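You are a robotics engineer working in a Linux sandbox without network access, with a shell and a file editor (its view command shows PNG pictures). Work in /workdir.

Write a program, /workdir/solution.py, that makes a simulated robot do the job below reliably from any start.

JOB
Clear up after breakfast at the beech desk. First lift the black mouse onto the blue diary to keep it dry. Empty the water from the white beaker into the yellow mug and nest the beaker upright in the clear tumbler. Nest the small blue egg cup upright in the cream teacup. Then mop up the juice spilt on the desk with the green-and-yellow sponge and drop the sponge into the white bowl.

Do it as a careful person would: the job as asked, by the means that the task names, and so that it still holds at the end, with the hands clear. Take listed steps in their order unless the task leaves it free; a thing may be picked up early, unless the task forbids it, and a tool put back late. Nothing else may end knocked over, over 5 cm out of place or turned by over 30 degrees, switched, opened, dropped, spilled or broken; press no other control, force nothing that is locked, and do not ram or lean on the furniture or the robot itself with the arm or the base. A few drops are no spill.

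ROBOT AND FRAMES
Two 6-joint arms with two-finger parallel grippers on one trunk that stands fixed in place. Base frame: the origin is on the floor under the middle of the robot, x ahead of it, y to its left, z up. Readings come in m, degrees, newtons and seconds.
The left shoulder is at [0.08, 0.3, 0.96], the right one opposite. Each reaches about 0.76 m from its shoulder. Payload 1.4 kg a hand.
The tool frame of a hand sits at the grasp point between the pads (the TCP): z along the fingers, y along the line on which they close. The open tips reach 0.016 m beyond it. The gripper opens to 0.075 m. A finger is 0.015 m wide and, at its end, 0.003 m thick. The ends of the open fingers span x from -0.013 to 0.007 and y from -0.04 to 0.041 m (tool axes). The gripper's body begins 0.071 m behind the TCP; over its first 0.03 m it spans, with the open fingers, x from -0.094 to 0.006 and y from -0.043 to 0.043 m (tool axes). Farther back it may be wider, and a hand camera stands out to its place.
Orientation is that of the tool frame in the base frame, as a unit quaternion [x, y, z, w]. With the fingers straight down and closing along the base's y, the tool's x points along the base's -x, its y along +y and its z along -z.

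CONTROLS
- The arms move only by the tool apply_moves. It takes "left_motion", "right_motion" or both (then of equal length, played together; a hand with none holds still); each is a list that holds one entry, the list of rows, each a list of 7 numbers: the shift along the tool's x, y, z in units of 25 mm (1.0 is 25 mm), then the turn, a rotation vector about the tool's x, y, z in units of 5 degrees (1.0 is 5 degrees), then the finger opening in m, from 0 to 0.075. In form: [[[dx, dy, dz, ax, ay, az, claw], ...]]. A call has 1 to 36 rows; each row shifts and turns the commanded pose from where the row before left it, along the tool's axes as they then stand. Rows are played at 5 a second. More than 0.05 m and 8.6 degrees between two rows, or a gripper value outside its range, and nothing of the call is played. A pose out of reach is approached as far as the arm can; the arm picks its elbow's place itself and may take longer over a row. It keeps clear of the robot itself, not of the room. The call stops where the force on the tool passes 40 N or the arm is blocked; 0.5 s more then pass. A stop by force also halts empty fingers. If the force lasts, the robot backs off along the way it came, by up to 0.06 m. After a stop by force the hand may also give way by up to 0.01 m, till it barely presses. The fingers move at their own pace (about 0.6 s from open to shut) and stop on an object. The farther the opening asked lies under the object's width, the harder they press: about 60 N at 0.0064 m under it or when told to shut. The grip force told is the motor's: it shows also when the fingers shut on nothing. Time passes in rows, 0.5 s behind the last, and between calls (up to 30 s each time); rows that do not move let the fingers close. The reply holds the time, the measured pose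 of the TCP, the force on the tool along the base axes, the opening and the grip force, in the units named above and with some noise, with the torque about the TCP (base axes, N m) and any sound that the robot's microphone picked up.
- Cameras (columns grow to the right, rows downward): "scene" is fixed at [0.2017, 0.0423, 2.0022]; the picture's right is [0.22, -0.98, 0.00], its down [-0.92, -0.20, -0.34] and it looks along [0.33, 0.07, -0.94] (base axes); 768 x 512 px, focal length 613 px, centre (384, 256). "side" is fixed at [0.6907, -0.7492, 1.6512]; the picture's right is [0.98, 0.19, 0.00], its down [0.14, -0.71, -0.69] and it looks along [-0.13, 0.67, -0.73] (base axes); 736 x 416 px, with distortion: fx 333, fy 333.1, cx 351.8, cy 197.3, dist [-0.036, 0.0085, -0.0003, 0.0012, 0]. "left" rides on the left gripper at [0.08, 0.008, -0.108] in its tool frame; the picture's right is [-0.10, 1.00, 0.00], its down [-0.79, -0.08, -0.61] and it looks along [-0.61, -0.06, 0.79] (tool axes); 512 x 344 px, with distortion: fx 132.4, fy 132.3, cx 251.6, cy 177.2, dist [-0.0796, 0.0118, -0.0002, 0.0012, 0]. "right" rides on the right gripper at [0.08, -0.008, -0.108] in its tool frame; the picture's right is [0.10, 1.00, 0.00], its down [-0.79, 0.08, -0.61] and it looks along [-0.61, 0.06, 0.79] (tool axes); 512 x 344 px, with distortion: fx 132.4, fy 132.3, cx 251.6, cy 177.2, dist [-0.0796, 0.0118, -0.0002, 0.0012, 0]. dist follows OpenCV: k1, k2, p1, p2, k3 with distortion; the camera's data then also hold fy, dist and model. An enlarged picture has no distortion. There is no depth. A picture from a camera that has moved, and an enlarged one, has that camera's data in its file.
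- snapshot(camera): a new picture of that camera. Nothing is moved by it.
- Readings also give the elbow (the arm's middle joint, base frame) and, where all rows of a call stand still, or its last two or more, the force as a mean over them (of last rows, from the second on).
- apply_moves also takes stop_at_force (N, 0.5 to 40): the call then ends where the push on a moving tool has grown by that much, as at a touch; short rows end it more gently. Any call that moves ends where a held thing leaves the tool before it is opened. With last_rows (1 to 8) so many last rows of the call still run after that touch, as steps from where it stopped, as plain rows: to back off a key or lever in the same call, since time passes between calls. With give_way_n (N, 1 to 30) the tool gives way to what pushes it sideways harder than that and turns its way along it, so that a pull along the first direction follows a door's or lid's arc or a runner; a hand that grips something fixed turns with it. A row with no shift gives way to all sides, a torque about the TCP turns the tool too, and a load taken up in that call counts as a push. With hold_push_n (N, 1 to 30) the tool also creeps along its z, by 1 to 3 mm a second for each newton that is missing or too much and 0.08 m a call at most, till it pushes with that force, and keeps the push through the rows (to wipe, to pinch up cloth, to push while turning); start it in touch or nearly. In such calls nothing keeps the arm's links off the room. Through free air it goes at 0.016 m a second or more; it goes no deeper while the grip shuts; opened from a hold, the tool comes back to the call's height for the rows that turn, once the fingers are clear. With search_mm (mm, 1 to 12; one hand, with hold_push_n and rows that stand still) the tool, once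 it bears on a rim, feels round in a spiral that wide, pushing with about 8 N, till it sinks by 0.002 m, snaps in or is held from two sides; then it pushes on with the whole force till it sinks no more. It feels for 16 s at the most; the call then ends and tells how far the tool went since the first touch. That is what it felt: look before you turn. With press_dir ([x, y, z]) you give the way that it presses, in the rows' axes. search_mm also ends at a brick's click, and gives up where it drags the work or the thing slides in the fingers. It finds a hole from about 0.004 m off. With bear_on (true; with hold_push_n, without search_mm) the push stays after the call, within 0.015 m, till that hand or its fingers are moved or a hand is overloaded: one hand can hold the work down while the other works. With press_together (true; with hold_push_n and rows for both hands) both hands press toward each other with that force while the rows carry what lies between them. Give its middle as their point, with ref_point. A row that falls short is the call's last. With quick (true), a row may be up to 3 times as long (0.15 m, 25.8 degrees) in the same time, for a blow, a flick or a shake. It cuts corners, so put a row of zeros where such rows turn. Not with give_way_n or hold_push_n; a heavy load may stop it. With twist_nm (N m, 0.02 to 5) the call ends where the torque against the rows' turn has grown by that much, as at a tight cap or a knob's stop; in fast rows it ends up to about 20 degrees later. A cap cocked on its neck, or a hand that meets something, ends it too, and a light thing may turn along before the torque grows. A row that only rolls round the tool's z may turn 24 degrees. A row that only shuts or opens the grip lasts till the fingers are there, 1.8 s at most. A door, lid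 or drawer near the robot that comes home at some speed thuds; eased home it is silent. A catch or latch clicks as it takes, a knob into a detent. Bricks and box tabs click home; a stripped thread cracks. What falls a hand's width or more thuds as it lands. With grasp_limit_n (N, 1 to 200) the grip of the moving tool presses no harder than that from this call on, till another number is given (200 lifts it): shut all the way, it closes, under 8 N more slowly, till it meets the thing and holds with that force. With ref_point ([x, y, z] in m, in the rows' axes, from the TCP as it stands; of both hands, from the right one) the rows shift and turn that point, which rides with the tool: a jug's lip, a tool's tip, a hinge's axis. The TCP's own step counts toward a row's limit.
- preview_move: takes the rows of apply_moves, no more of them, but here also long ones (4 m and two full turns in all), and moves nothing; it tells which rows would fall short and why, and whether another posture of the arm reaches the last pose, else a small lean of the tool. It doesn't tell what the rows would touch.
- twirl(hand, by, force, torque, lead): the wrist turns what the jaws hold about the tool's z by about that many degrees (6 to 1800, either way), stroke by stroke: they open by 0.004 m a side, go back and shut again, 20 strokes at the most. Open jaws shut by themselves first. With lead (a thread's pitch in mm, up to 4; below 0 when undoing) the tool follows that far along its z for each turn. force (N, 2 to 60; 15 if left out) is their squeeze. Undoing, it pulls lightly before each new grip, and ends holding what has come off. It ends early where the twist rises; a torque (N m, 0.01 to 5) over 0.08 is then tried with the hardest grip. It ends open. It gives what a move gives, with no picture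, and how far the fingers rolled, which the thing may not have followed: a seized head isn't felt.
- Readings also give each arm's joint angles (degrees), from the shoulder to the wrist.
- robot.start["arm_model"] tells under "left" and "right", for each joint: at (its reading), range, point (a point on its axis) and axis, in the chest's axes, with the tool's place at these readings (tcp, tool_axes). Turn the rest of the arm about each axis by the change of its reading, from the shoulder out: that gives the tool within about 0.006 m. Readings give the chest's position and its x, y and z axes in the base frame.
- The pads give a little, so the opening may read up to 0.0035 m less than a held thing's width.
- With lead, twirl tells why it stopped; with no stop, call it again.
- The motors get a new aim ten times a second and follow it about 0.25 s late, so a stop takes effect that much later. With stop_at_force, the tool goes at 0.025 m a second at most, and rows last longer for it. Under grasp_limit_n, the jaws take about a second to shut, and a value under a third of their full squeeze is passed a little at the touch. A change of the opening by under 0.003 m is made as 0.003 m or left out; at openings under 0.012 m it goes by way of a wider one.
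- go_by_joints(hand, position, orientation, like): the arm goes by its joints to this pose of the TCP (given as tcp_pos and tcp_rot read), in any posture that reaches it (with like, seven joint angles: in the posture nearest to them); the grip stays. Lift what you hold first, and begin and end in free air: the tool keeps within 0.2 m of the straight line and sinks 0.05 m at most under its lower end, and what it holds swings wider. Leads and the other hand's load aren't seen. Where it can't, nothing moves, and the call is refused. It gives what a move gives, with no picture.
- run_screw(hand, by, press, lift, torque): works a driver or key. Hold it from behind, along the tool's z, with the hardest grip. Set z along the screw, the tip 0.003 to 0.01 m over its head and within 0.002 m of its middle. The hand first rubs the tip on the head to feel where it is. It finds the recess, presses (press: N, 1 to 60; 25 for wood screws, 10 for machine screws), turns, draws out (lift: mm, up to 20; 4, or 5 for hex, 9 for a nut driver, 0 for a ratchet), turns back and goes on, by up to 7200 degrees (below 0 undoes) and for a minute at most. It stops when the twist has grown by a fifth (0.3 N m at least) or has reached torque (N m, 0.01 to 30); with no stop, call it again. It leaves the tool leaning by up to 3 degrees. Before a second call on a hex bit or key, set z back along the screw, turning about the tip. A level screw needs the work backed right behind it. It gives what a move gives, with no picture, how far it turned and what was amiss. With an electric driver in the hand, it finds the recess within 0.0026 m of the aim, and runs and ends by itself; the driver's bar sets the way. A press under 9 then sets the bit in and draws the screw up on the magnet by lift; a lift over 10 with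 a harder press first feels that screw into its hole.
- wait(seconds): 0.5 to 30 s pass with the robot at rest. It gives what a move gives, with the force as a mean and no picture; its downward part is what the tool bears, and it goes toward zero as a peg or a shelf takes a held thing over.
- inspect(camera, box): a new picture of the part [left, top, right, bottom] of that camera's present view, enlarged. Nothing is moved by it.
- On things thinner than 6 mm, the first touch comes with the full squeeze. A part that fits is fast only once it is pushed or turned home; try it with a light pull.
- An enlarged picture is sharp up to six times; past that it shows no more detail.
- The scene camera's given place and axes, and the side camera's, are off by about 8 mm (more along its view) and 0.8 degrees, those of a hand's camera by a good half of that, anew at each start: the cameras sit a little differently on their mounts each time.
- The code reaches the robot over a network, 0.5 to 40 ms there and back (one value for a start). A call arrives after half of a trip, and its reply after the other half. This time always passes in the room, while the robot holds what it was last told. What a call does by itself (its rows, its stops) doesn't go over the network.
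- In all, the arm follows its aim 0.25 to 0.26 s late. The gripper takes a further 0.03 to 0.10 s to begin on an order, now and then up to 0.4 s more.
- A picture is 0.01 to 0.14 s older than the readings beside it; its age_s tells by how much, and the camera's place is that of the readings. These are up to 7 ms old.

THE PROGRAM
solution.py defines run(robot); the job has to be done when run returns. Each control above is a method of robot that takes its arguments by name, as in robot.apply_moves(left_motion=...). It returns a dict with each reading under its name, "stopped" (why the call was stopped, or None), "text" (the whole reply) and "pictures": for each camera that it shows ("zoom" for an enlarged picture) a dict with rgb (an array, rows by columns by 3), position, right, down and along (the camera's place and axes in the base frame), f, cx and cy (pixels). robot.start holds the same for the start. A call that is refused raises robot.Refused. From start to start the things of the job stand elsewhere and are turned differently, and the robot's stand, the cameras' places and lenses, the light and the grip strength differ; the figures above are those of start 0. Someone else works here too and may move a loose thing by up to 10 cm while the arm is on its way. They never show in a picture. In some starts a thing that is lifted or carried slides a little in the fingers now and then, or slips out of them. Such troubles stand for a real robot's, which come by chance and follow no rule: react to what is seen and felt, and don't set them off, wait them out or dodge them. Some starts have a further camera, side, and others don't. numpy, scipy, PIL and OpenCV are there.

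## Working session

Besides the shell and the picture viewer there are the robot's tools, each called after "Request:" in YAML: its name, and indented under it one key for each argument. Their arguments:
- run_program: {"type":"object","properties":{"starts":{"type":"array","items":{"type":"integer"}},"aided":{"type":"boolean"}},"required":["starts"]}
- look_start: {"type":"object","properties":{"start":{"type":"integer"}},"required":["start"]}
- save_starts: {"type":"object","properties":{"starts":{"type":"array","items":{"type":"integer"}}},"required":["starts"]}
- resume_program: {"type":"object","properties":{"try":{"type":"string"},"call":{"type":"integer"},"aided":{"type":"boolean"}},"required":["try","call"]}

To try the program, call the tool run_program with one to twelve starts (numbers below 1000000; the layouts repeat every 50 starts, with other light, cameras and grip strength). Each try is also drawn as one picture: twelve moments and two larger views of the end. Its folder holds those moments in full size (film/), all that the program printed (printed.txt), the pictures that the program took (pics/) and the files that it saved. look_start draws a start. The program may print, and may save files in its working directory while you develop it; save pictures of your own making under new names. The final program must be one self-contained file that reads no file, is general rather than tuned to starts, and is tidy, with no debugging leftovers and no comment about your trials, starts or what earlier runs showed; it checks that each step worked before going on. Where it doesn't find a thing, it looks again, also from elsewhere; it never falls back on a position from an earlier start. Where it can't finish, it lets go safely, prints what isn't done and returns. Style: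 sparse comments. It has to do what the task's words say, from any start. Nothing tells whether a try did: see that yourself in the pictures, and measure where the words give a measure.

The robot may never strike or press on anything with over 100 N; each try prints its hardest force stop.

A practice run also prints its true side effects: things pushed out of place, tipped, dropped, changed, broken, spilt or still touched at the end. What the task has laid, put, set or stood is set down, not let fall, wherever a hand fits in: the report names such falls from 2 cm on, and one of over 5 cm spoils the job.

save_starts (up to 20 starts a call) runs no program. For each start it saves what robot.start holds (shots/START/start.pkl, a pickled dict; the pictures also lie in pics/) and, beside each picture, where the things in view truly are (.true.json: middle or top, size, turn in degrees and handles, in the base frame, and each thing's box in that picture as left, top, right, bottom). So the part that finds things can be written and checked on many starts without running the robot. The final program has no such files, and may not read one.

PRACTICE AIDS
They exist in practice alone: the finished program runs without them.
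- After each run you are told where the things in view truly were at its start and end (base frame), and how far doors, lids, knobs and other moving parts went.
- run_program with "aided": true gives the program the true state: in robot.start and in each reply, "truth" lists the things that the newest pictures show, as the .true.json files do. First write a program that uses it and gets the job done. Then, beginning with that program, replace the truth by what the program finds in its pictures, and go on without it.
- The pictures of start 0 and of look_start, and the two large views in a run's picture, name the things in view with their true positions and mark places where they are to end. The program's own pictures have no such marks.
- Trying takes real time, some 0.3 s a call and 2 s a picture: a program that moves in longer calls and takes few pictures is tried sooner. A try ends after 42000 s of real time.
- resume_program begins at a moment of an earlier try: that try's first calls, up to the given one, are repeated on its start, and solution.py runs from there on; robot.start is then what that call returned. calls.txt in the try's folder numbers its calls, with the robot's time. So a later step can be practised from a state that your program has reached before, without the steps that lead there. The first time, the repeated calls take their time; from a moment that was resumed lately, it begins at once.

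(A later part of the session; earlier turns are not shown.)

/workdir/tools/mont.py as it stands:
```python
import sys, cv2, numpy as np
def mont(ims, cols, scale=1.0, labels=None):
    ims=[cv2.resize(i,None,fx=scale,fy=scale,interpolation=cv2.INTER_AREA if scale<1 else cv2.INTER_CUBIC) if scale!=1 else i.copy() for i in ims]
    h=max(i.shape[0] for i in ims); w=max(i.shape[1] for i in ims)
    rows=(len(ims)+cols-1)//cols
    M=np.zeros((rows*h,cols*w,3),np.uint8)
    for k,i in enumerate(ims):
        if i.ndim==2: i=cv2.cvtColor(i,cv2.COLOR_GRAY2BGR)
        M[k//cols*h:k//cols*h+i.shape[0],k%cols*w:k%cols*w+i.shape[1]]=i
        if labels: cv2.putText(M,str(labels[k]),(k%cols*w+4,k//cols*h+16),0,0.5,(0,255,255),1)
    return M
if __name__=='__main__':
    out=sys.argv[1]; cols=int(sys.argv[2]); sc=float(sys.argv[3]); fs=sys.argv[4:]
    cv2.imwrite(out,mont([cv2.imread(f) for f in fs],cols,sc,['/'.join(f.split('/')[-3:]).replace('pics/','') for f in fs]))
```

```bash
cd /workdir; cut -c1-190 runs/008_start3/log.txt | head -90; ls runs/008_start3 | head -80 | tr '\n' ' '
```

```text
   1.8   move l 1 [300. 300. 960.] [-0. 15.  0.] err [-2.5  0.  -0.5] 0.2 F [ 4.6 -0.4  2.2]
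   3.5   move r 1 [ 300. -300.  960.] [-0. 15.  0.] err [-3.9  1.1 -0.3] 0.8 F [ 4.8 -0.5  2.9]
   3.5 survey001 {} missing [] dia(523,-489,4) bow(540,432) tea(582,-200) mug(589,-64) tum(567,161) bea(589,51) egg(510,-351) mou(622,-345,155) spo(679,254,164)
   3.5 == get_ready right 
   8.8   move r 1 [ 450. -320.  925.] [-0.  5.  0.] err [-1.1 -1.1 -0.4] 0.1 F [-10.1   1.7  -2.4]
  10.7   move r 1 [ 530. -240. 1000.] [ 8. 30.  0.] err [ 2.3 -0.9 -1.3] 0.2 F [ 1.2 -0.7 -1.3]
  10.7 look002 r d[-8.6 -3.2 -4.3] r[0.8 1.3 0.1] egg:1.00/43 tea:0.97/35 mou:0.89/29 mug:0.92/39 bea:0.89/28 spo:0.75/18 dia:0.93/65 tum:0.42/90
  10.7 == grasp right mouse
  13.1   move r 3 [ 622.  -344.5  869.3] [-25.5  30.   -0. ] err [1.2 1.9 6.2] 0.4 F [-14.5   0.4  -2.2]
  13.1 look003 r d[2.  3.4 1.9] r[0.4 0.4 0.3] f[-0.3 -0.2] egg:1.00/61 tea:0.95/58 mou:0.88/50 dia:0.98/47
  14.5   move r 1 [ 621.7 -344.8  846.3] [-25.1  30.    0. ] err [-0.2 -0.1 -2.7] 0.5 F [10.   1.4  1.5]
  15.2   move r 1 [ 621.7 -344.8  846.3] [-25.1  30.    0. ] err [-1.1  0.6 -4. ] 0.4 F [ 8.5 -0.1  0.2]
  15.9   move r 1 [ 621.7 -344.8  846.3] [-25.1  30.    0. ] err [-0.4 -1.4  1.2] 0.5 F [ 4.6  0.6 -1.7]
  16.6   move r 1 [ 621.7 -344.8  846.3] [-25.1  30.    0. ] err [-0.1  0.3  0.5] 0.5 F [ 0.5  0.3 -0.3]
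  16.6 look004 r d[ 0.5 -1.8 -1.5] r[ 0.   0.3 -0.2] f[0.3 0.3] egg:0.87/68 tea:0.93/43 mou:0.87/49 dia:0.97/27
  18.0   move r 1 [ 622.  -344.5  814.3] [-25.1  30.    0. ] err [1.9 0.3 6.7] 0.8 F [ 4.2 -0.4  1. ]
  18.7   move r 1 [ 622.  -344.5  814.3] [-25.1  30.    0. ] err [-1.  -1.3 -1.5] 0.4 F [1.  0.4 1.8]
  18.7 look005 r d[0.5 0.  0.7] r[ 0.1 -0.1 -0. ] f[ 0.3 -0.2] egg:0.97/80 tea:0.87/38 mou:0.86/37
  20.1   grip r 0.0 -> 65.0 F 26.4
  21.6   move r 1 [ 621.3 -346.1  838.2] [-25.2  29.9   0.2] err [ -4.4   0.1 -11.8] 1.6 F [ 0.8 -0.2 -3.2]
  21.6 look006 r d[-0.1  0.7 -1.7] r[0.  0.3 0.1] held[ 0.6  0.1 25.4][0.6 2.5 0.5] w65.0 mou:0.88/34 egg:0.99/78 tea:0.92/41 dia:0.97/23
  21.6 == put right diary
  24.4   move r 3 [ 532.1 -488.6  855.4] [ 0.9 32.4  0.5] err [-1.5  0.4  4.7] 0.8 F [0.3 1.  1. ]
  24.4 look007 r d[-0.  -0.8  3.6] r[-0.5 -0.1  0.3] f[ 0.1 -0.8] held[ 6.2  0.7 34.3][-0.3  8.1  0.7] w65.0 mou:0.82/35 egg:0.91/61 tea:0.90/33 dia:1.00/87
  26.1   move r 1 [ 526.6 -489.9  856.3] [ 1.2 40.5 -0.2] err [ -4.3   2.8 -10.1] 1.5 F [ 5.8 -2.3 -1.5]
  27.0   move r 1 [ 526.6 -489.9  856.3] [ 1.2 40.5 -0.2] err [1.1 0.5 2.2] 0.5 F [ 3.8 -3.1 -2.9]
  27.7   move r 1 [ 526.6 -489.9  856.3] [ 1.2 40.5 -0.2] err [-1.3  0.4  0.5] 0.4 F [-5.2  4.5 -1.6]
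  27.7 look008 r d[ 0.   0.3 -0.2] r[-0.1 -0.2 -0. ] f[-0.  0.] held[ 3.5  0.4 30.9][-0.9 -4.3 -0.3] w65.0 mou:0.89/35 egg:0.87/58 tea:0.88/37 dia:1.00/94
  28.9   move r 1 [ 529.4 -489.7  852.9] [ 0.4 36.2 -0.7] err [-1.1  0.2  3.1] 0.5 F [-3.4  2.3  0.1]
  29.6   move r 1 [ 529.4 -489.7  852.9] [ 0.4 36.2 -0.7] err [-0.4  0.6 -0.5] 0.4 F [-4.6  2.3 -0.9]
  29.6 look009 r d[-0.7 -2.1  0.3] r[ 0.1 -0.  -0.2] f[-0.   0.3] held[ 5.9  0.6 33.7][0.2 2.6 0.1] w65.0 mou:0.78/34 egg:0.87/60 tea:0.84/31 dia:1.00/94
  30.6   move r 1 [ 526.9 -489.5  855.7] [ 0.8 38.8 -0.6] err [-3.3  1.8 -8.5] 1.5 F [-0.1  0.4 -1.7]
  31.5   move r 1 [ 526.9 -489.5  855.7] [ 0.8 38.8 -0.6] err [ 1.3 -0.2  1.9] 0.8 F [ 8.4 -4.9 -1.8]
  32.2   move r 1 [ 526.9 -489.5  855.7] [ 0.8 38.8 -0.6] err [ 1.2 -1.6  2.3] 0.6 F [-3.   2.3 -2.1]
  32.9   move r 1 [ 526.9 -489.5  855.7] [ 0.8 38.8 -0.6] err [0.2 0.6 1.6] 0.2 F [-1.4  1.4  0.3]
  32.9 look010 r d[-0.1  0.6 -0.1] r[-0.1  0.   0.1] f[ 0.  -0.4] held[ 4.6  0.6 31.7][-0.4 -2.2  0.1] w65.0 mou:0.84/35 egg:0.87/59 tea:0.78/35 dia:1.00/94
  34.4   move r 1 [ 528.3 -490.   838.7] [ 0.6 36.7 -0.9] err [ 2.7 -0.6  5.4] 0.6 F [-9.1  3.3 -0.4]
  35.5   grip r 75.0 -> 75.0 F 0.1
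  37.4   move r 1 [ 532.6 -491.6  900.1] [ 0.8 37.6 -1.5] err [ 3.4 -0.9  1.8] 0.7 F [ 0.7 -0.5 -2.8]
  40.1   move r 3 [ 300. -300.  960.] [-0. 15.  0.] err [-3.8 -3.2  2. ] 0.3 F [-0.2 -1.4 -0.9]
  40.1 survey011 {'mouse': 'diary'} missing [] dia(523,-490,4) bow(540,432) tea(582,-200) mug(589,-64) tum(567,161) bea(589,51) egg(510,-351) mou(529,-486,15) spo(679,254,164)
  40.1 == get_ready left 
  43.4   move l 1 [450. 320. 925.] [-0.  5.  0.] err [-1.2 -0.  -0.9] 0.1 F [-7.   0.2 -1.8]
  45.3   move l 1 [ 530.  240. 1000.] [-8. 30.  0.] err [ 1.1 -0.2  0.3] 0.3 F [-0.7  1.2 -2.3]
  45.3 look012 l d[-4.8  7.5 -2.4] r[-3.   1.4  2.6] bow:1.00/75 bea:0.89/35 spo:0.77/27 mug:0.82/36 tea:0.72/30 tum:0.75/90
  45.3 == grasp left beaker
  48.6   move l 3 [589.   50.9 927.6] [ 2.8 60.   0. ] err [-0.7 -0.5  2.6] 0.4 F [-4.3  3.2  0.4]
  48.6 look013 l d[-0.8 -2.3 -2.8] r[ 0.3  0.  -0.8] f[-1.2 -1.2] bea:0.99/84 mug:0.87/113 tea:0.49/21 spo:0.42/63
  49.9   move l 1 [587.9  49.7 904.6] [ 2.8 60.   0. ] err [-0.4  0.3 -1.3] 0.4 F [-1.1  0.9  1.4]
  49.9 look014 l d[ 0.5 -0.7  0.1] r[-0.1  0.1 -0.4] f[-0.3 -0.2] bea:0.99/86 mug:0.80/109 tea:0.27/20 spo:0.45/59
  51.3   move l 1 [587.5  49.5 872.6] [ 2.8 60.   0. ] err [ 0.  -0.6  1.8] 0.4 F [ 2.1 -0.9  2.7]
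  51.3 look015 l d[0.1 0.9 0.3] r[ 0.1 -0.1 -0.1] f[ 0.  -0.1] bea:0.97/69 mug:0.81/101 tea:0.54/24 spo:0.33/55
  52.9   grip l 0.0 -> 63.2 F 29.0
  54.5   move l 1 [588.4  50.3 900. ] [ 2.9 60.3 -0. ] err [ -4.7   3.4 -17.9] 2.6 F [ 4.8 -2.7 -4.4]
  54.5 look016 l d[ 0.   0.  -2.7] r[-0.1  0.2 -0.1] held[-1.2 -0.1 85.4][ 0.1  1.5 -0.2] w63.2 bea:0.97/67 mug:0.80/98 tea:0.38/24 spo:0.45/52
  54.5 pour plan 0.38947748274283484 (np.float64(50.0), np.int64(60), array([0., 0., 0., 0., 0., 0., 0., 0.]))
  59.4   move l 2 [ 535.2 -126.7  990. ] [-10.   61.8   0.2] err [-2.9  3.4  2.8] 0.5 F [-8.3 12.8 -5.4]
  59.4 look017 l d[-1.7  0.7 -1.2] r[ 0.1 -0.3  0.6] f[-0.2 -0.7] held[-0.7  0.1 85.4][ 0.  -0.4 -0. ] w63.2 bea:0.97/67 mug:0.84/53 tea:0.71/53 egg:0.88/28 dia:0.72/28
  61.6   move l 1 [ 535.5 -127.3  915.4] [-10.   61.4   0.2] err [ 0.8  0.6 -0.6] 0.6 F [ 1.1 -0.8  0.7]
  61.6 look018 l d[-1.3 -2.2 -0.2] r[ 0.1 -0.2 -0.2] f[ 0.7 -0.9] held[-1.7  0.2 85.6][ 0.   0.6 -0.1] w63.2 bea:1.00/67 mug:0.85/58 tea:0.74/31 egg:0.92/34 dia:0.55/18
  61.6 look019 l d[ 0.1 -0.5 -0.1] r[ 0.  -0.1 -0. ] f[ 0.3 -0.4] held[-2.   0.2 85.6][-0.1  0.3  0.1] w63.2 bea:0.99/67 mug:0.86/58 tea:0.75/31 egg:0.95/34 dia:0.60/18
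  64.6   move l 2 [ 556.6 -102.8  943.7] [ -6.5  46.2 -25.5] err [ 0.2  0.8 -4.8] 0.6 F [-5.2  3.3 -1.6]
  64.6 look020 l d[-0.6 -1.   1.3] r[0.2 0.  0.2] held[-1.9  0.3 85.8][ 0.  -0.1  0. ] w63.2 bea:1.00/67 mug:0.90/56 tea:0.52/30 egg:0.87/39 dia:0.55/40
  66.8   move l 1 [562.7 -95.5 939.3] [ -0.9  35.7 -37.6] err [ 1.2  0.  -3.4] 0.6 F [-4.6  1.6 -1.3]
  66.8 look021 l d[-0.3 -0.1  0.5] r[ 0.1 -0.1  0.2] held[-2.6  0.3 85.8][-0.   0.4  0.1] w63.2 bea:1.00/67 mug:0.88/48 tea:0.63/21 egg:0.98/29 spo:0.80/19 dia:0.52/39
  68.9   move l 1 [566.8 -89.8 936.7] [  9.1  21.6 -48.6] err [ 1.1 -1.  -6.4] 0.3 F [-4.3  3.1 -2.5]
  68.9 look022 l d[0.8 0.4 0.1] r[-0.1 -0.1 -0.1] held[-2.6  0.5 86.3][ 0.1  0.3 -0. ] w63.2 bea:0.98/67 mug:0.83/40 egg:0.98/26 dia:0.54/34
  71.0   move l 1 [572.5 -82.7 936. ] [ 25.8   1.  -56.7] err [ 4.4 -2.3 -0.1] 1.4 F [-12.5   4.7  -1.8]
  71.0 look023 l d[0.5 0.  0.1] r[-0.2  0.1 -0. ] held[-2.8  0.6 86.1][-0.  -0.   0.1] w63.1 bea:0.95/67 mug:0.76/39 tea:0.56/17 egg:0.95/28 dia:0.50/30
  74.0   move l 2 [585.  -67.7 943.9] [ 75.5 -57.1 -56.2] err [ 1.3 -2.9  0.7] 1.1 F [ 2.4 -0.2  0.9]
  74.0 look024 l d[1.2 0.  0.5] r[-0.2  0.2 -0.1] held[-2.5  0.3 86.3][-0.  -0.4 -0.1] w62.7 bea:0.99/67 mug:0.83/28 tea:0.54/23 egg:0.98/29 dia:0.73/37
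  79.9   move l 7 [ 534.7 -128.1  916.3] [-10.   62.3   0.1] err [-2.   0.8 -2.9] 1.2 F [-4.2  6.8  0.5]
  79.9 == put left tumbler
  83.7   move l 3 [564.8 161.9 988.3] [-18.   62.3   0.1] err [-3.2  1.  -5.2] 0.8 F [ 7.4 -3.6  0. ]
  83.7 look025 l d[-3.2  0.3  0.1] r[-0.1  0.4  0.2] f[ 0.3 -0.5] held[-1.5 -0.1 85.3][-0.  -0.6 -0.2] w62.7 bea:0.98/67 spo:0.95/53 mug:0.69/64 tea:0.77/31 tum:0.89/57
  84.7   move l 1 [565.9 160.7 979.3] [-18.1  61.7   0.2] err [-3.2  1.3 -2.3] 0.3 F [-3.4  0.   0.4]
  85.4   move l 1 [565.9 160.7 979.3] [-18.1  61.7   0.2] err [ 1.7 -0.3  0.6] 0.2 F [-9.3  2.  -3.2]
  85.4 look026 l d[-0.2  0.1  1.1] r[ 0.1 -0.1  0.2] f[ 0.1 -0.4] held[-1.   0.1 85.5][ 0.1 -0.2 -0.2] w62.7 bea:0.96/67 spo:1.00/51 mug:0.76/66 tea:0.65/24 tum:0.90/59
  87.5   move l 1 [566.5 160.3 917.5] [-18.1  61.5   0.4] err [ 0.7 -1.8 -1.3] 0.3 F [-3.3  1.1  1.3]
  88.2   move l 1 [566.5 160.3 917.5] [-18.1  61.5   0.4] err [-1.2  1.1 -3.7] 0.2 F [ 4.1 -1.5 -0.7]
  88.9   move l 1 [566.5 160.3 917.5] [-18.1  61.5   0.4] err [-1.  -0.4 -2.5] 0.5 F [-1.3  0.3 -2.7]
  89.6   move l 1 [566.5 160.3 917.5] [-18.1  61.5   0.4] err [2.1 0.4 1.6] 0.6 F [ 3.  -1.5 -2.2]
  89.6 look027 l d[-0.7 -0.1 -1.1] r[-0.1  0.  -0. ] f[0. 0.] held[-1.6  0.1 86. ][-0.1  1.2  0.5] w62.7 bea:0.97/68 spo:0.73/61 mug:0.54/58 tea:0.44/28
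  91.3   move l 1 [565.9 160.5 898. ] [-18.   62.6  -0. ] err [-0.5 -0.4  0.9] 0.2 F [-3.9  1.3  2.1]
  92.4   grip l 71.7 -> 71.8 F 0.1
  94.3   move l 1 [565.5 160.5 953.7] [-18.1  62.7  -0.2] err [1.7 0.3 2.6] 0.3 F [-3.3  0.5 -2.1]
  96.8   move l 3 [300. 300. 960.] [-0. 15.  0.] err [-1.1 -0.6 -0. ] 0.3 F [ 3.7 -0.8  0.7]
  96.8 survey028 {'beaker': 'tumbler', 'mouse': 'diary'} missing [] dia(523,-490,4) bow(540,432) tea(582,-200) mug(589,-64) tum(567,161) bea(573,158) egg(510,-351) mou(527,-486,15) spo(679,2
  96.8 == get_ready right 
  96.8 == grasp right egg cup
calls.txt film film.png film_pour2_side.jpg film_pour3_side.jpg film_pour4_side.jpg film_pour5_side.jpg film_pour7_side.jpg log.txt look002.jpg look003.jpg look004.jpg look005.jpg look006.jpg look007.jpg look008.jpg look009.jpg look010.jpg look012.jpg look013.jpg look014.jpg look015.jpg look016.jpg look017.jpg look018.jpg look019.jpg look020.jpg look021.jpg look022.jpg look023.jpg look024.jpg look025.jpg look026.jpg look027.jpg look029.jpg look030.jpg look031.jpg look032.jpg look033.jpg look034.jpg look035.jpg look036.jpg pics pics.pkl printed.txt solution.py survey001.jpg survey011.jpg survey028.jpg survey037.jpg 
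```

```bash
cd /workdir; cut -c1-190 runs/008_start9/log.txt | head -24; grep -n "Troub\|SOUND\|==" runs/008_start9/log.txt; head -c 600 runs/008_start9/calls.txt
```

```text
   1.8   move l 1 [300. 300. 960.] [-0. 15.  0.] err [-3.2 -0.6 -1.4] 0.6 F [ 5.8 -0.2  1.8]
   4.3   move r 1 [ 300. -300.  960.] [-0. 15.  0.] err [-3.6  0.6 -1.3] 0.8 F [-0.2 -1.5 -2.6]
   4.3 survey001 {} missing [] dia(520,-538,4) bow(634,470) tea(550,-249) mug(529,-80) tum(514,77) bea(659,-48) egg(507,-394) mou(625,-404,84) spo(670,226,14)
   4.3 == get_ready right 
   9.5   move r 1 [ 450. -290.  925.] [-0.  5.  0.] err [-2.2 -2.7  0.6] 0.3 F [-7.4 -1.6 -1.3]
  11.5   move r 1 [ 530. -240. 1000.] [ 8. 30.  0.] err [ 3.4  2.4 -1. ] 0.1 F [ 3.4  1.  -0.6]
  11.5 look002 r d[-9.2  0.   1.5] r[ 1.5 -0.9 -0.6] tea:0.97/42 egg:1.00/52 mug:0.98/52 mou:0.80/36 bea:0.92/24 spo:0.77/27 bow:0.81/27 dia:0.97/53 tum:0.76/90
  11.5 == nudge right mouse
  14.8   move r 3 [ 618.7 -402.7  875.9] [-13.9  35.    0. ] err [ 3.6  1.9 10.5] 1.4 F [-10.1   1.6  -1.4]
  14.8 look003 r d[-1.   2.4  1.2] r[-0.1 -0.4 -0.1] f[ 0.6 -0.9] egg:1.00/55 tea:0.94/49 mou:0.91/50 dia:0.96/61
  16.5   move r 1 [ 619.3 -403.6  852.9] [-13.4  35.   -0. ] err [ 0.2  0.5 -3.3] 0.5 F [-3.7  1.5  1. ]
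  17.3   move r 1 [ 619.3 -403.6  852.9] [-13.4  35.   -0. ] err [-0.4 -0.2 -0.5] 0.2 F [-7.2  2.  -1.1]
  17.3 look004 r d[ 0.5 -0.2 -0.3] r[ 0.1  0.  -0. ] f[0.3 0. ] egg:1.00/66 mou:0.76/50 tea:0.85/26 dia:0.91/51
  19.1   move r 1 [ 619.6 -403.6  828.9] [-13.9  35.    0. ] err [ 8.5 -0.5 11.8] 1.9 F [ 0.9 -1.1  4. ]
  24.2   move r 4 [ 601.6 -405.9  828.9] [46.1 35.   0. ] err [ 8.4  4.  12.4] 2.8 F [-8.9  4.2  2.6]
  26.0   move r 1 [ 610.  -402.   891.3] [46.1 37.5 -1.4] err [-11.2  -0.5 -19.7] 3.9 F [-4.   1.8 -0.8]
  28.7   move r 3 [ 300. -300.  960.] [-0. 15.  0.] err [-2.8 -1.7 -4.8] 2.6 F [ 2.8 -1.4  0.6]
  28.7 survey005 {} missing ['egg cup'] dia(520,-538,4) bow(634,470) tea(550,-249) mug(529,-80) tum(514,77) bea(659,-48) mou(591,-404,121) spo(670,226,14)
  28.7 == get_ready right 
  28.7 == grasp right mouse
  32.8   move r 3 [ 591.2 -404.1  871.4] [-59.2  25.    5. ] err [-7.8 -1.4  2. ] 0.5 F [-11.    1.5  -0.7]
  32.8 look006 r d[ 2.3  0.9 -0.2] r[ 0.4 -0.6  0.2] f[ 0.3 -0.4] tea:1.00/25 mou:0.90/45 dia:0.92/82
  34.2   move r 1 [ 591.5 -404.5  848.4] [-59.4  25.    5. ] err [ 0.3 -1.3 -6. ] 0.4 F [-11.3   1.4  -0.9]
  34.9   move r 1 [ 591.5 -404.5  848.4] [-59.4  25.    5. ] err [-1.6 -0.2 -5.7] 0.9 F [-2.3 -0.1 -0.3]
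4:   4.3 == get_ready right 
8:  11.5 == nudge right mouse
19:  28.7 == get_ready right 
20:  28.7 == grasp right mouse
40:  44.5 == put right diary
54:  59.0 == get_ready left 
58:  64.3 == grasp left beaker
97: 108.5 == put left tumbler
98: 108.5 !! Trouble the tumbler is out of reach
101: 113.3 == put left tumbler
102: 113.3 !! Trouble the tumbler is out of reach
104: 113.3 == put left tumbler
105: 113.3 !! Trouble the tumbler is out of reach
107: 113.3 == put left teacup
108: 113.3 !! Trouble the teacup is out of reach
110: 113.3 == put left teacup
111: 113.3 !! Trouble the teacup is out of reach
113: 113.3 == put left teacup
114: 113.3 !! Trouble the teacup is out of reach
1 1.8 s apply_moves
2 4.3 s apply_moves
3 4.3 s snapshot
4 4.3 s inspect
5 4.3 s inspect
6 4.3 s inspect
7 4.4 s inspect
8 4.4 s inspect
9 4.4 s inspect
10 9.5 s apply_moves
11 9.5 s inspect
12 11.5 s apply_moves
13 11.5 s inspect
14 14.8 s apply_moves
15 14.8 s inspect
16 16.5 s apply_moves
17 17.3 s apply_moves
18 17.3 s inspect
19 19.1 s apply_moves
20 24.2 s apply_moves
21 26.0 s apply_moves
22 28.7 s apply_moves
23 28.7 s snapshot
24 28.7 s inspect
25 28.7 s inspect
26 28.7 s inspect
27 28.8 s inspect
28 28.8 s inspect
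29 28.8 s inspect
30 32.8 s apply_moves
31 32.8 s inspect
32 34.2 s ap
```

View /workdir/runs/008_start9/film.png

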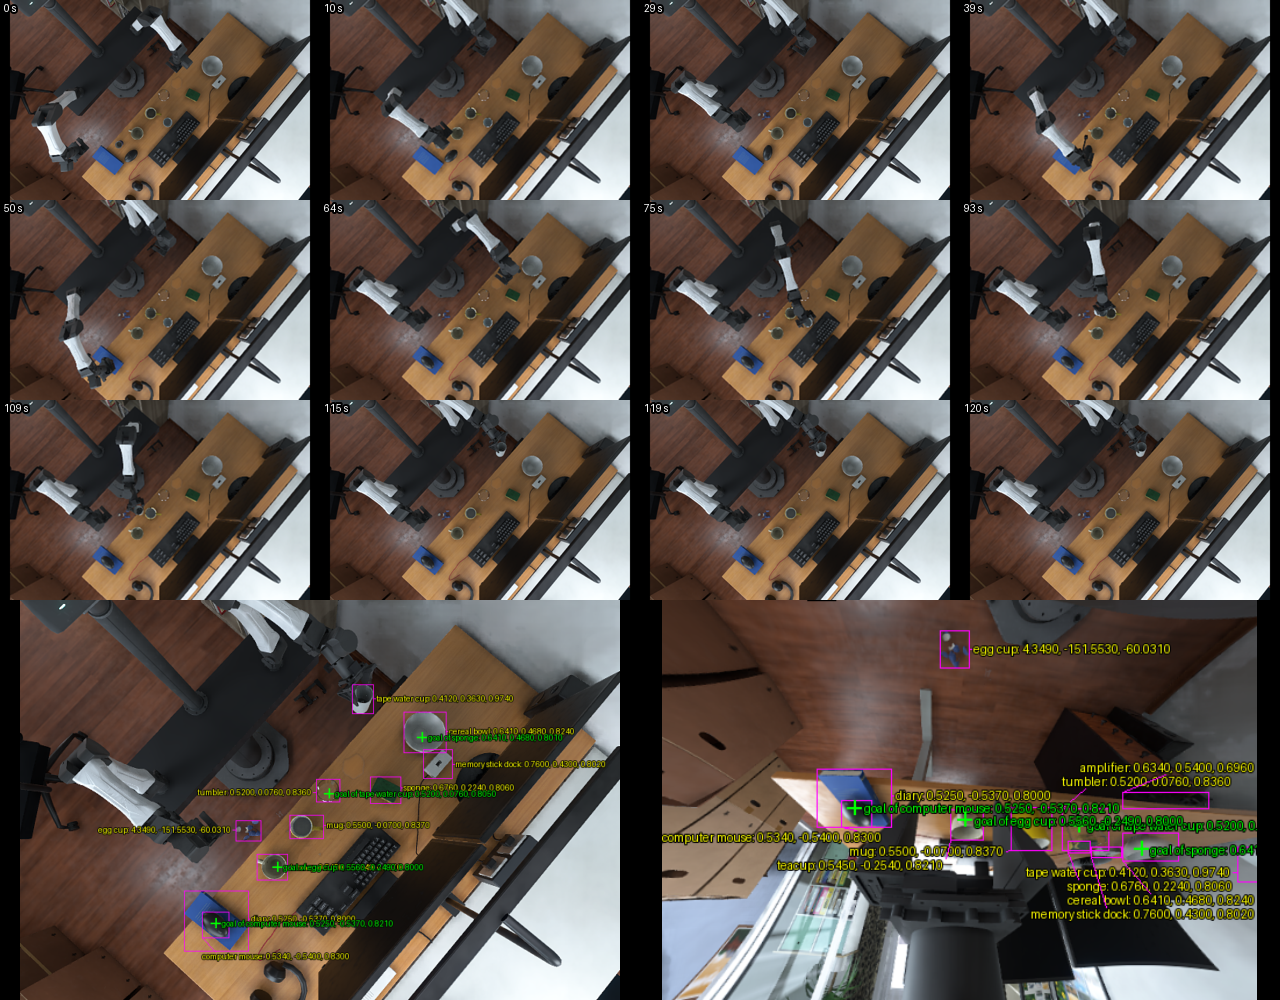

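```bash
cd /workdir; grep "look\|grip" runs/008_start9/log.txt | sed -n '11,30p' | cut -c1-150; r=runs/008_start3; python3 tools/mont.py view/a.png 4 0.55 $r/film_pour{2,4,5,7}_side.jpg runs/008_start12/film_pour{2,4,5,7}_side.jpg;  python3 tools/mont.py view/b.png 4 0.75 $r/look0{15,18,20,21,22,23,24,26,27,33,35,36}.jpg
```

```text
  48.4 look012 r d[-0.2  1.2  2.6] r[-0.4  0.2  0.3] f[ 0.5 -0.4] held[ 1.9  0.1 24.1][-0.5 -0.2 -0.4] w65.1 mou:0.81/34 tea:0.86/48 bea:0.90/26 dia:0
  49.8 look013 r d[-0.2 -1.  -0.7] r[ 0.1 -0.2  0.1] f[ 0.  -0.1] held[ 2.4  0.4 24.5][-0.3 -0.2  0.1] w65.1 mou:0.80/34 tea:0.80/39 dia:1.00/88
  52.3 look014 r d[-0.1 -0.3 -0.6] r[ 0.  -0.1 -0.1] f[0.6 0.1] held[ 2.6  0.4 24.4][ 0.1 -1.5 -0. ] w64.9 mou:0.90/34 tea:0.78/39 dia:0.99/138
  54.4   grip r 75.0 -> 75.0 F 0.0
  64.3 look016 l d[2.3 3.2 1.2] r[-0.3 -1.   1.5] spo:0.90/29 bow:0.98/72 mug:0.85/46 bea:0.93/28 tum:0.85/90
  68.0 look017 l d[-0.1 -0.4 -3.8] r[0.1 0.5 0. ] f[-1.3 -0.8] mug:0.57/24 bea:0.88/82
  71.5 look018 l d[ 1.3  0.1 -1. ] r[ 0.1 -0.5  0.1] f[0.5 0.4] mug:0.33/33 bea:0.74/97
  74.7 look019 l d[-0.2 -0.   0.1] r[-0.1  0.1 -0. ] f[-0.1  0.2] mug:0.42/32 bea:0.77/93
  77.1 look020 l d[ 0.2 -0.1  0.6] r[-0.2 -0.  -0. ] f[-0.1  0.5] mug:0.32/36 bea:0.73/93
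  78.7 look021 l d[-1.2 -0.4  1.3] r[-0.1  0.  -0.1] f[1.  0.6] mug:0.40/35 bea:0.88/66
  80.4   grip l 0.0 -> 61.8 F 26.9
  81.9 look022 l d[ 0.1  0.1 -0.1] r[ 0.1  0.  -0. ] held[-5.1 -0.1 76.9][-0.1  1.9  0.1] w61.8 bea:0.85/61 mug:0.44/35
  87.6 look023 l d[-0.7  3.8 -1.5] r[ 0.8  0.1 -0.5] f[ 1.7 -0. ] held[-5.1 -0.4 77.4][-0.   0.1 -0.5] w61.8 bea:0.81/60 mug:0.85/51 tea:0.61/27 dia:0
  90.5 look024 l d[-1.  -1.6 -3.1] r[-0.3 -0.1 -0.5] f[-1.2 -0.5] held[-4.8 -0.6 76.9][-0.  -0.  -0.1] w61.8 bea:0.85/59 mug:0.89/63 dia:0.66/51
  90.5 look025 l d[-0.3 -0.3 -0.1] r[-0.  -0.1 -0. ] f[-0.4 -0.3] held[-4.7 -0.6 76.8][ 0.  -0.  -0.1] w61.8 bea:0.82/59 mug:0.90/63 dia:0.67/51
  93.4 look026 l d[-0.8  0.3  2.7] r[ 0.3 -0.   0.6] held[-4.7 -0.4 77.3][ 0.  -0.6  0.3] w61.8 bea:0.94/60 mug:0.97/66 dia:0.84/57 tum:0.87/18
  95.7 look027 l d[ 1. -1. -2.] r[-0.1 -0.2  0.2] held[-5.8 -0.1 77.1][ 0.3  2.  -0.7] w61.8 bea:0.84/60 mug:0.94/52 dia:0.84/52 tum:0.68/19
  97.7 look028 l d[ 0.4 -0.   0. ] r[0.1 0.1 0.1] held[-5.2  0.3 76.7][ 0.  -1.2  0.6] w61.8 bea:0.87/61 mug:0.95/44 dia:0.78/44 tum:0.75/24
 100.0 look029 l d[0.8 0.5 1.8] r[ 0.3 -0.   0.2] held[-5.2  0.7 77.3][0.2 0.1 0.1] w61.6 bea:0.82/61 mug:1.00/39 dia:0.81/24
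 103.0 look030 l d[ 0.6 -2.2 -2.7] r[-0.2  0.2  0.1] held[-6.5  0.5 72.2][-0.3 -2.8  0.6] w61.2 bea:0.99/56 mug:1.00/28
```

View /workdir/view/a.png

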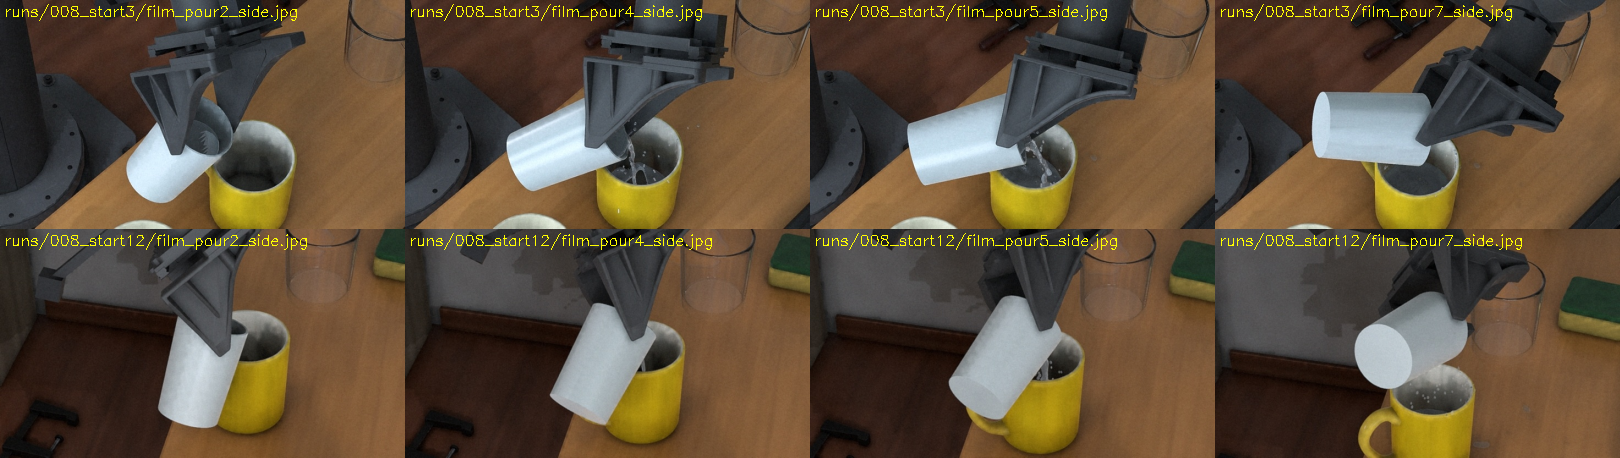

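View /workdir/view/b.png

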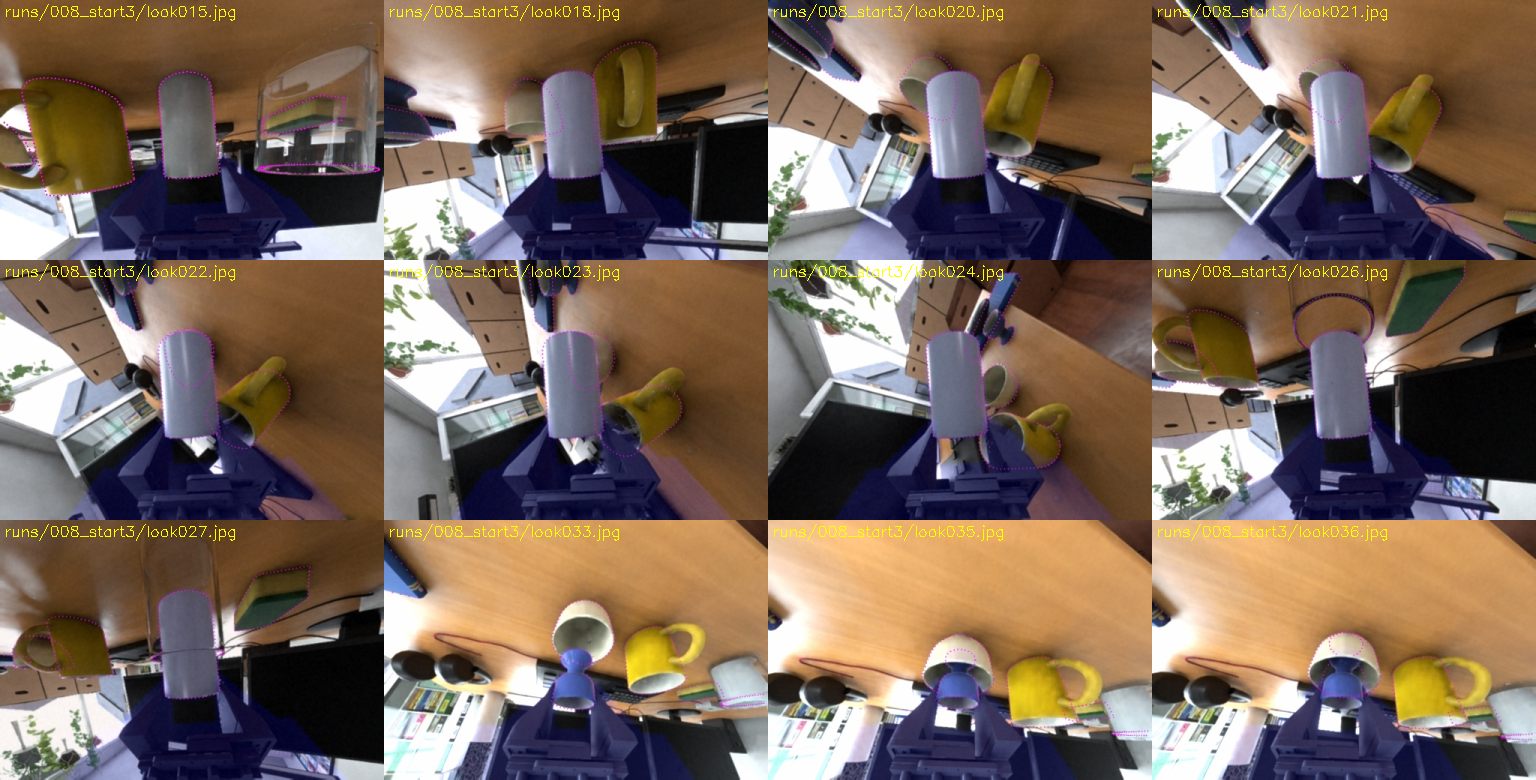

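```bash
cd /workdir; sed -n '59,78p' runs/008_start9/log.txt | cut -c1-125; r=runs/008_start9; python3 tools/mont.py view/b.png 4 0.75 $r/look0{17,18,21,22,29,30,03,04}.jpg; grep -c . runs/008_start12/log.txt; grep "held\|grip" runs/008_start12/log.txt | sed 's/.*held/held/' | cut -c1-52 | tr '\n' ';'
```

```text
  68.0   move l 3 [659.4 -48.4 926.7] [-16.2  65.    0. ] err [ 3.4 -1.4  8.6] 1.1 F [-14.3   9.5  -0.7]
  68.0 look017 l d[-0.1 -0.4 -3.8] r[0.1 0.5 0. ] f[-1.3 -0.8] mug:0.57/24 bea:0.88/82
  69.3   move l 1 [658.1 -49.3 903.7] [-16.2  65.    0. ] err [ 0.1  0.4 -4.2] 0.4 F [ 6.9 -3.6 -0.1]
  70.0   move l 1 [658.1 -49.3 903.7] [-16.2  65.    0. ] err [-1.5  0.5 -7.1] 0.6 F [ 7.7 -4.4 -0.7]
  70.8   move l 1 [658.1 -49.3 903.7] [-16.2  65.    0. ] err [ 0.2  1.5 -1. ] 0.3 F [-0.9 -0.6 -2. ]
  71.5   move l 1 [658.1 -49.3 903.7] [-16.2  65.    0. ] err [ 0.9 -1.3  2. ] 0.6 F [ 3.2 -1.7 -0.8]
  71.5 look018 l d[ 1.3  0.1 -1. ] r[ 0.1 -0.5  0.1] f[0.5 0.4] mug:0.33/33 bea:0.74/97
  72.2   move l 1 [658.5 -48.9 903.7] [-16.2  65.    0. ] err [-0.2  1.7 -2.7] 0.5 F [-1.9  2.3 -1.9]
  73.0   move l 1 [658.5 -48.9 903.7] [-16.2  65.    0. ] err [ 1.2 -1.7  4.3] 0.7 F [ 8.6 -4.9 -1.6]
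  74.0   move l 1 [658.5 -48.9 903.7] [-16.2  65.    0. ] err [-2.2  3.1 -3.4] 0.7 F [-4.7  2.4 -1.2]
  74.7   move l 1 [658.5 -48.9 903.7] [-16.2  65.    0. ] err [-1.  -0.9  3.6] 0.2 F [-0.6  0.   0.1]
  74.7 look019 l d[-0.2 -0.   0.1] r[-0.1  0.1 -0. ] f[-0.1  0.2] mug:0.42/32 bea:0.77/93
  75.5   move l 1 [658.4 -48.7 903.7] [-16.2  65.    0. ] err [ 2.2 -0.5  7.7] 0.9 F [-5.8  3.4 -0.2]
  76.4   move l 1 [658.4 -48.7 903.7] [-16.2  65.    0. ] err [ 0.3 -1.   1.4] 0.4 F [-4.7  3.4  0.4]
  77.1   move l 1 [658.4 -48.7 903.7] [-16.2  65.    0. ] err [-0.3  0.1  0. ] 0.2 F [-4.9  3.9  0.6]
  77.1 look020 l d[ 0.2 -0.1  0.6] r[-0.2 -0.  -0. ] f[-0.1  0.5] mug:0.32/36 bea:0.73/93
  78.7   move l 1 [658.3 -48.1 871.7] [-16.2  65.    0. ] err [-0.9  1.4 -1.6] 0.4 F [0.3 0.1 1.2]
  78.7 look021 l d[-1.2 -0.4  1.3] r[-0.1  0.  -0.1] f[1.  0.6] mug:0.40/35 bea:0.88/66
  80.4   grip l 0.0 -> 61.8 F 26.9
  81.9   move l 1 [656.2 -47.2 892. ] [-16.3  64.4   0.1] err [ -5.4   3.3 -21.9] 3.2 F [-8.3  5.5 -4.1]
138
  24.0   grip r 0.0 -> 64.5 F 28.4;held[ 2.4 -0.5 25.5][0.  0.7 1.1] w64.5 mou:0.89/39 ;held[-2.6 -1.5 35.7][-0.   9.9  0.7] w64.5 mou:0.81/;held[-0.7 -1.1 32.5][-0.4 -3.6 -0.3] w64.5 mou:0.92/;  33.7   grip r 75.0 -> 74.5 F 0.0;  53.5   grip l 0.0 -> 61.9 F 28.4;held[-0.5 -0.1 82.9][-0.1  1.2  0.1] w61.9 bea:0.99/;held[ 1.  -0.5 82.4][ 0.1 -0.8 -0.4] w61.9 bea:0.97/;held[-0.7 -0.4 82.9][-0.   1.5  0.1] w61.9 bea:0.97/;held[-0.7 -0.4 82.2][ 0.1 -0.2 -0.1] w61.9 bea:0.99/;held[-0.1 -0.7 82.8][-0.  -0.5 -0.1] w61.9 bea:0.97/;held[-0.6 -0.6 82.8][ 0.2  0.4 -0.2] w61.9 bea:0.96/;held[-0.4 -0.7 83.1][ 0.  -0.4 -0.1] w61.9 bea:0.97/;held[-0.9 -0.5 83.2][ 0.1  0.4 -0.2] w61.9 bea:0.95/;held[-1.5 -0.4 83.3][ 0.1  0.6 -0.2] w61.7 bea:0.95/;held[ 0.2 -0.1 83.5][-0.2 -1.8  0.5] w61.5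 bea:0.92/;held[ 0.6 -0.6 82.5][-0.1 -0.4  0.2] w61.5 bea:0.97/;held[ 1.  -0.4 82.3][ 0.1 -0.2 -0.3] w61.5 bea:0.95/;held[ 0.8 -0.4 82.5][-0.   0.2  0.1] w61.5 bea:0.98/;held[-0.1 -0.4 83. ][-0.2  0.9  0.2] w61.5 bea:0.90/;held[ 0.1 -0.5 82.8][-0.1  0.  -0.1] w61.5 bea:0.97/; 103.2   grip l 70.5 -> 70.6 F 0.1; 117.8   grip r 0.0 -> 47.7 F 16.6;held[-2.1 -0.  50.9][-0.4 -0.4  0.3] w47.7 egg:0.92/;held[ 0.   0.1 49.1][ 0.4  0.  -0.5] w47.7 egg:0.99/;held[ 0.   0.3 49.2][ 0.1 -0.3 -0.1] w47.7 egg:0.99/;held[ 0.7  0.4 48.7][-0.1  0.4  0.1] w47.7 egg:0.97/;held[ 0.1  0.1 49.5][-0. -1. -0.] w47.7 egg:1.00/35 ;held[ 0.1  0.1 49.5][0. 0. 0.] w47.7 egg:0.34/46 tea; 138.1   grip r 56.7 -> 56.7 F 0.1;
```

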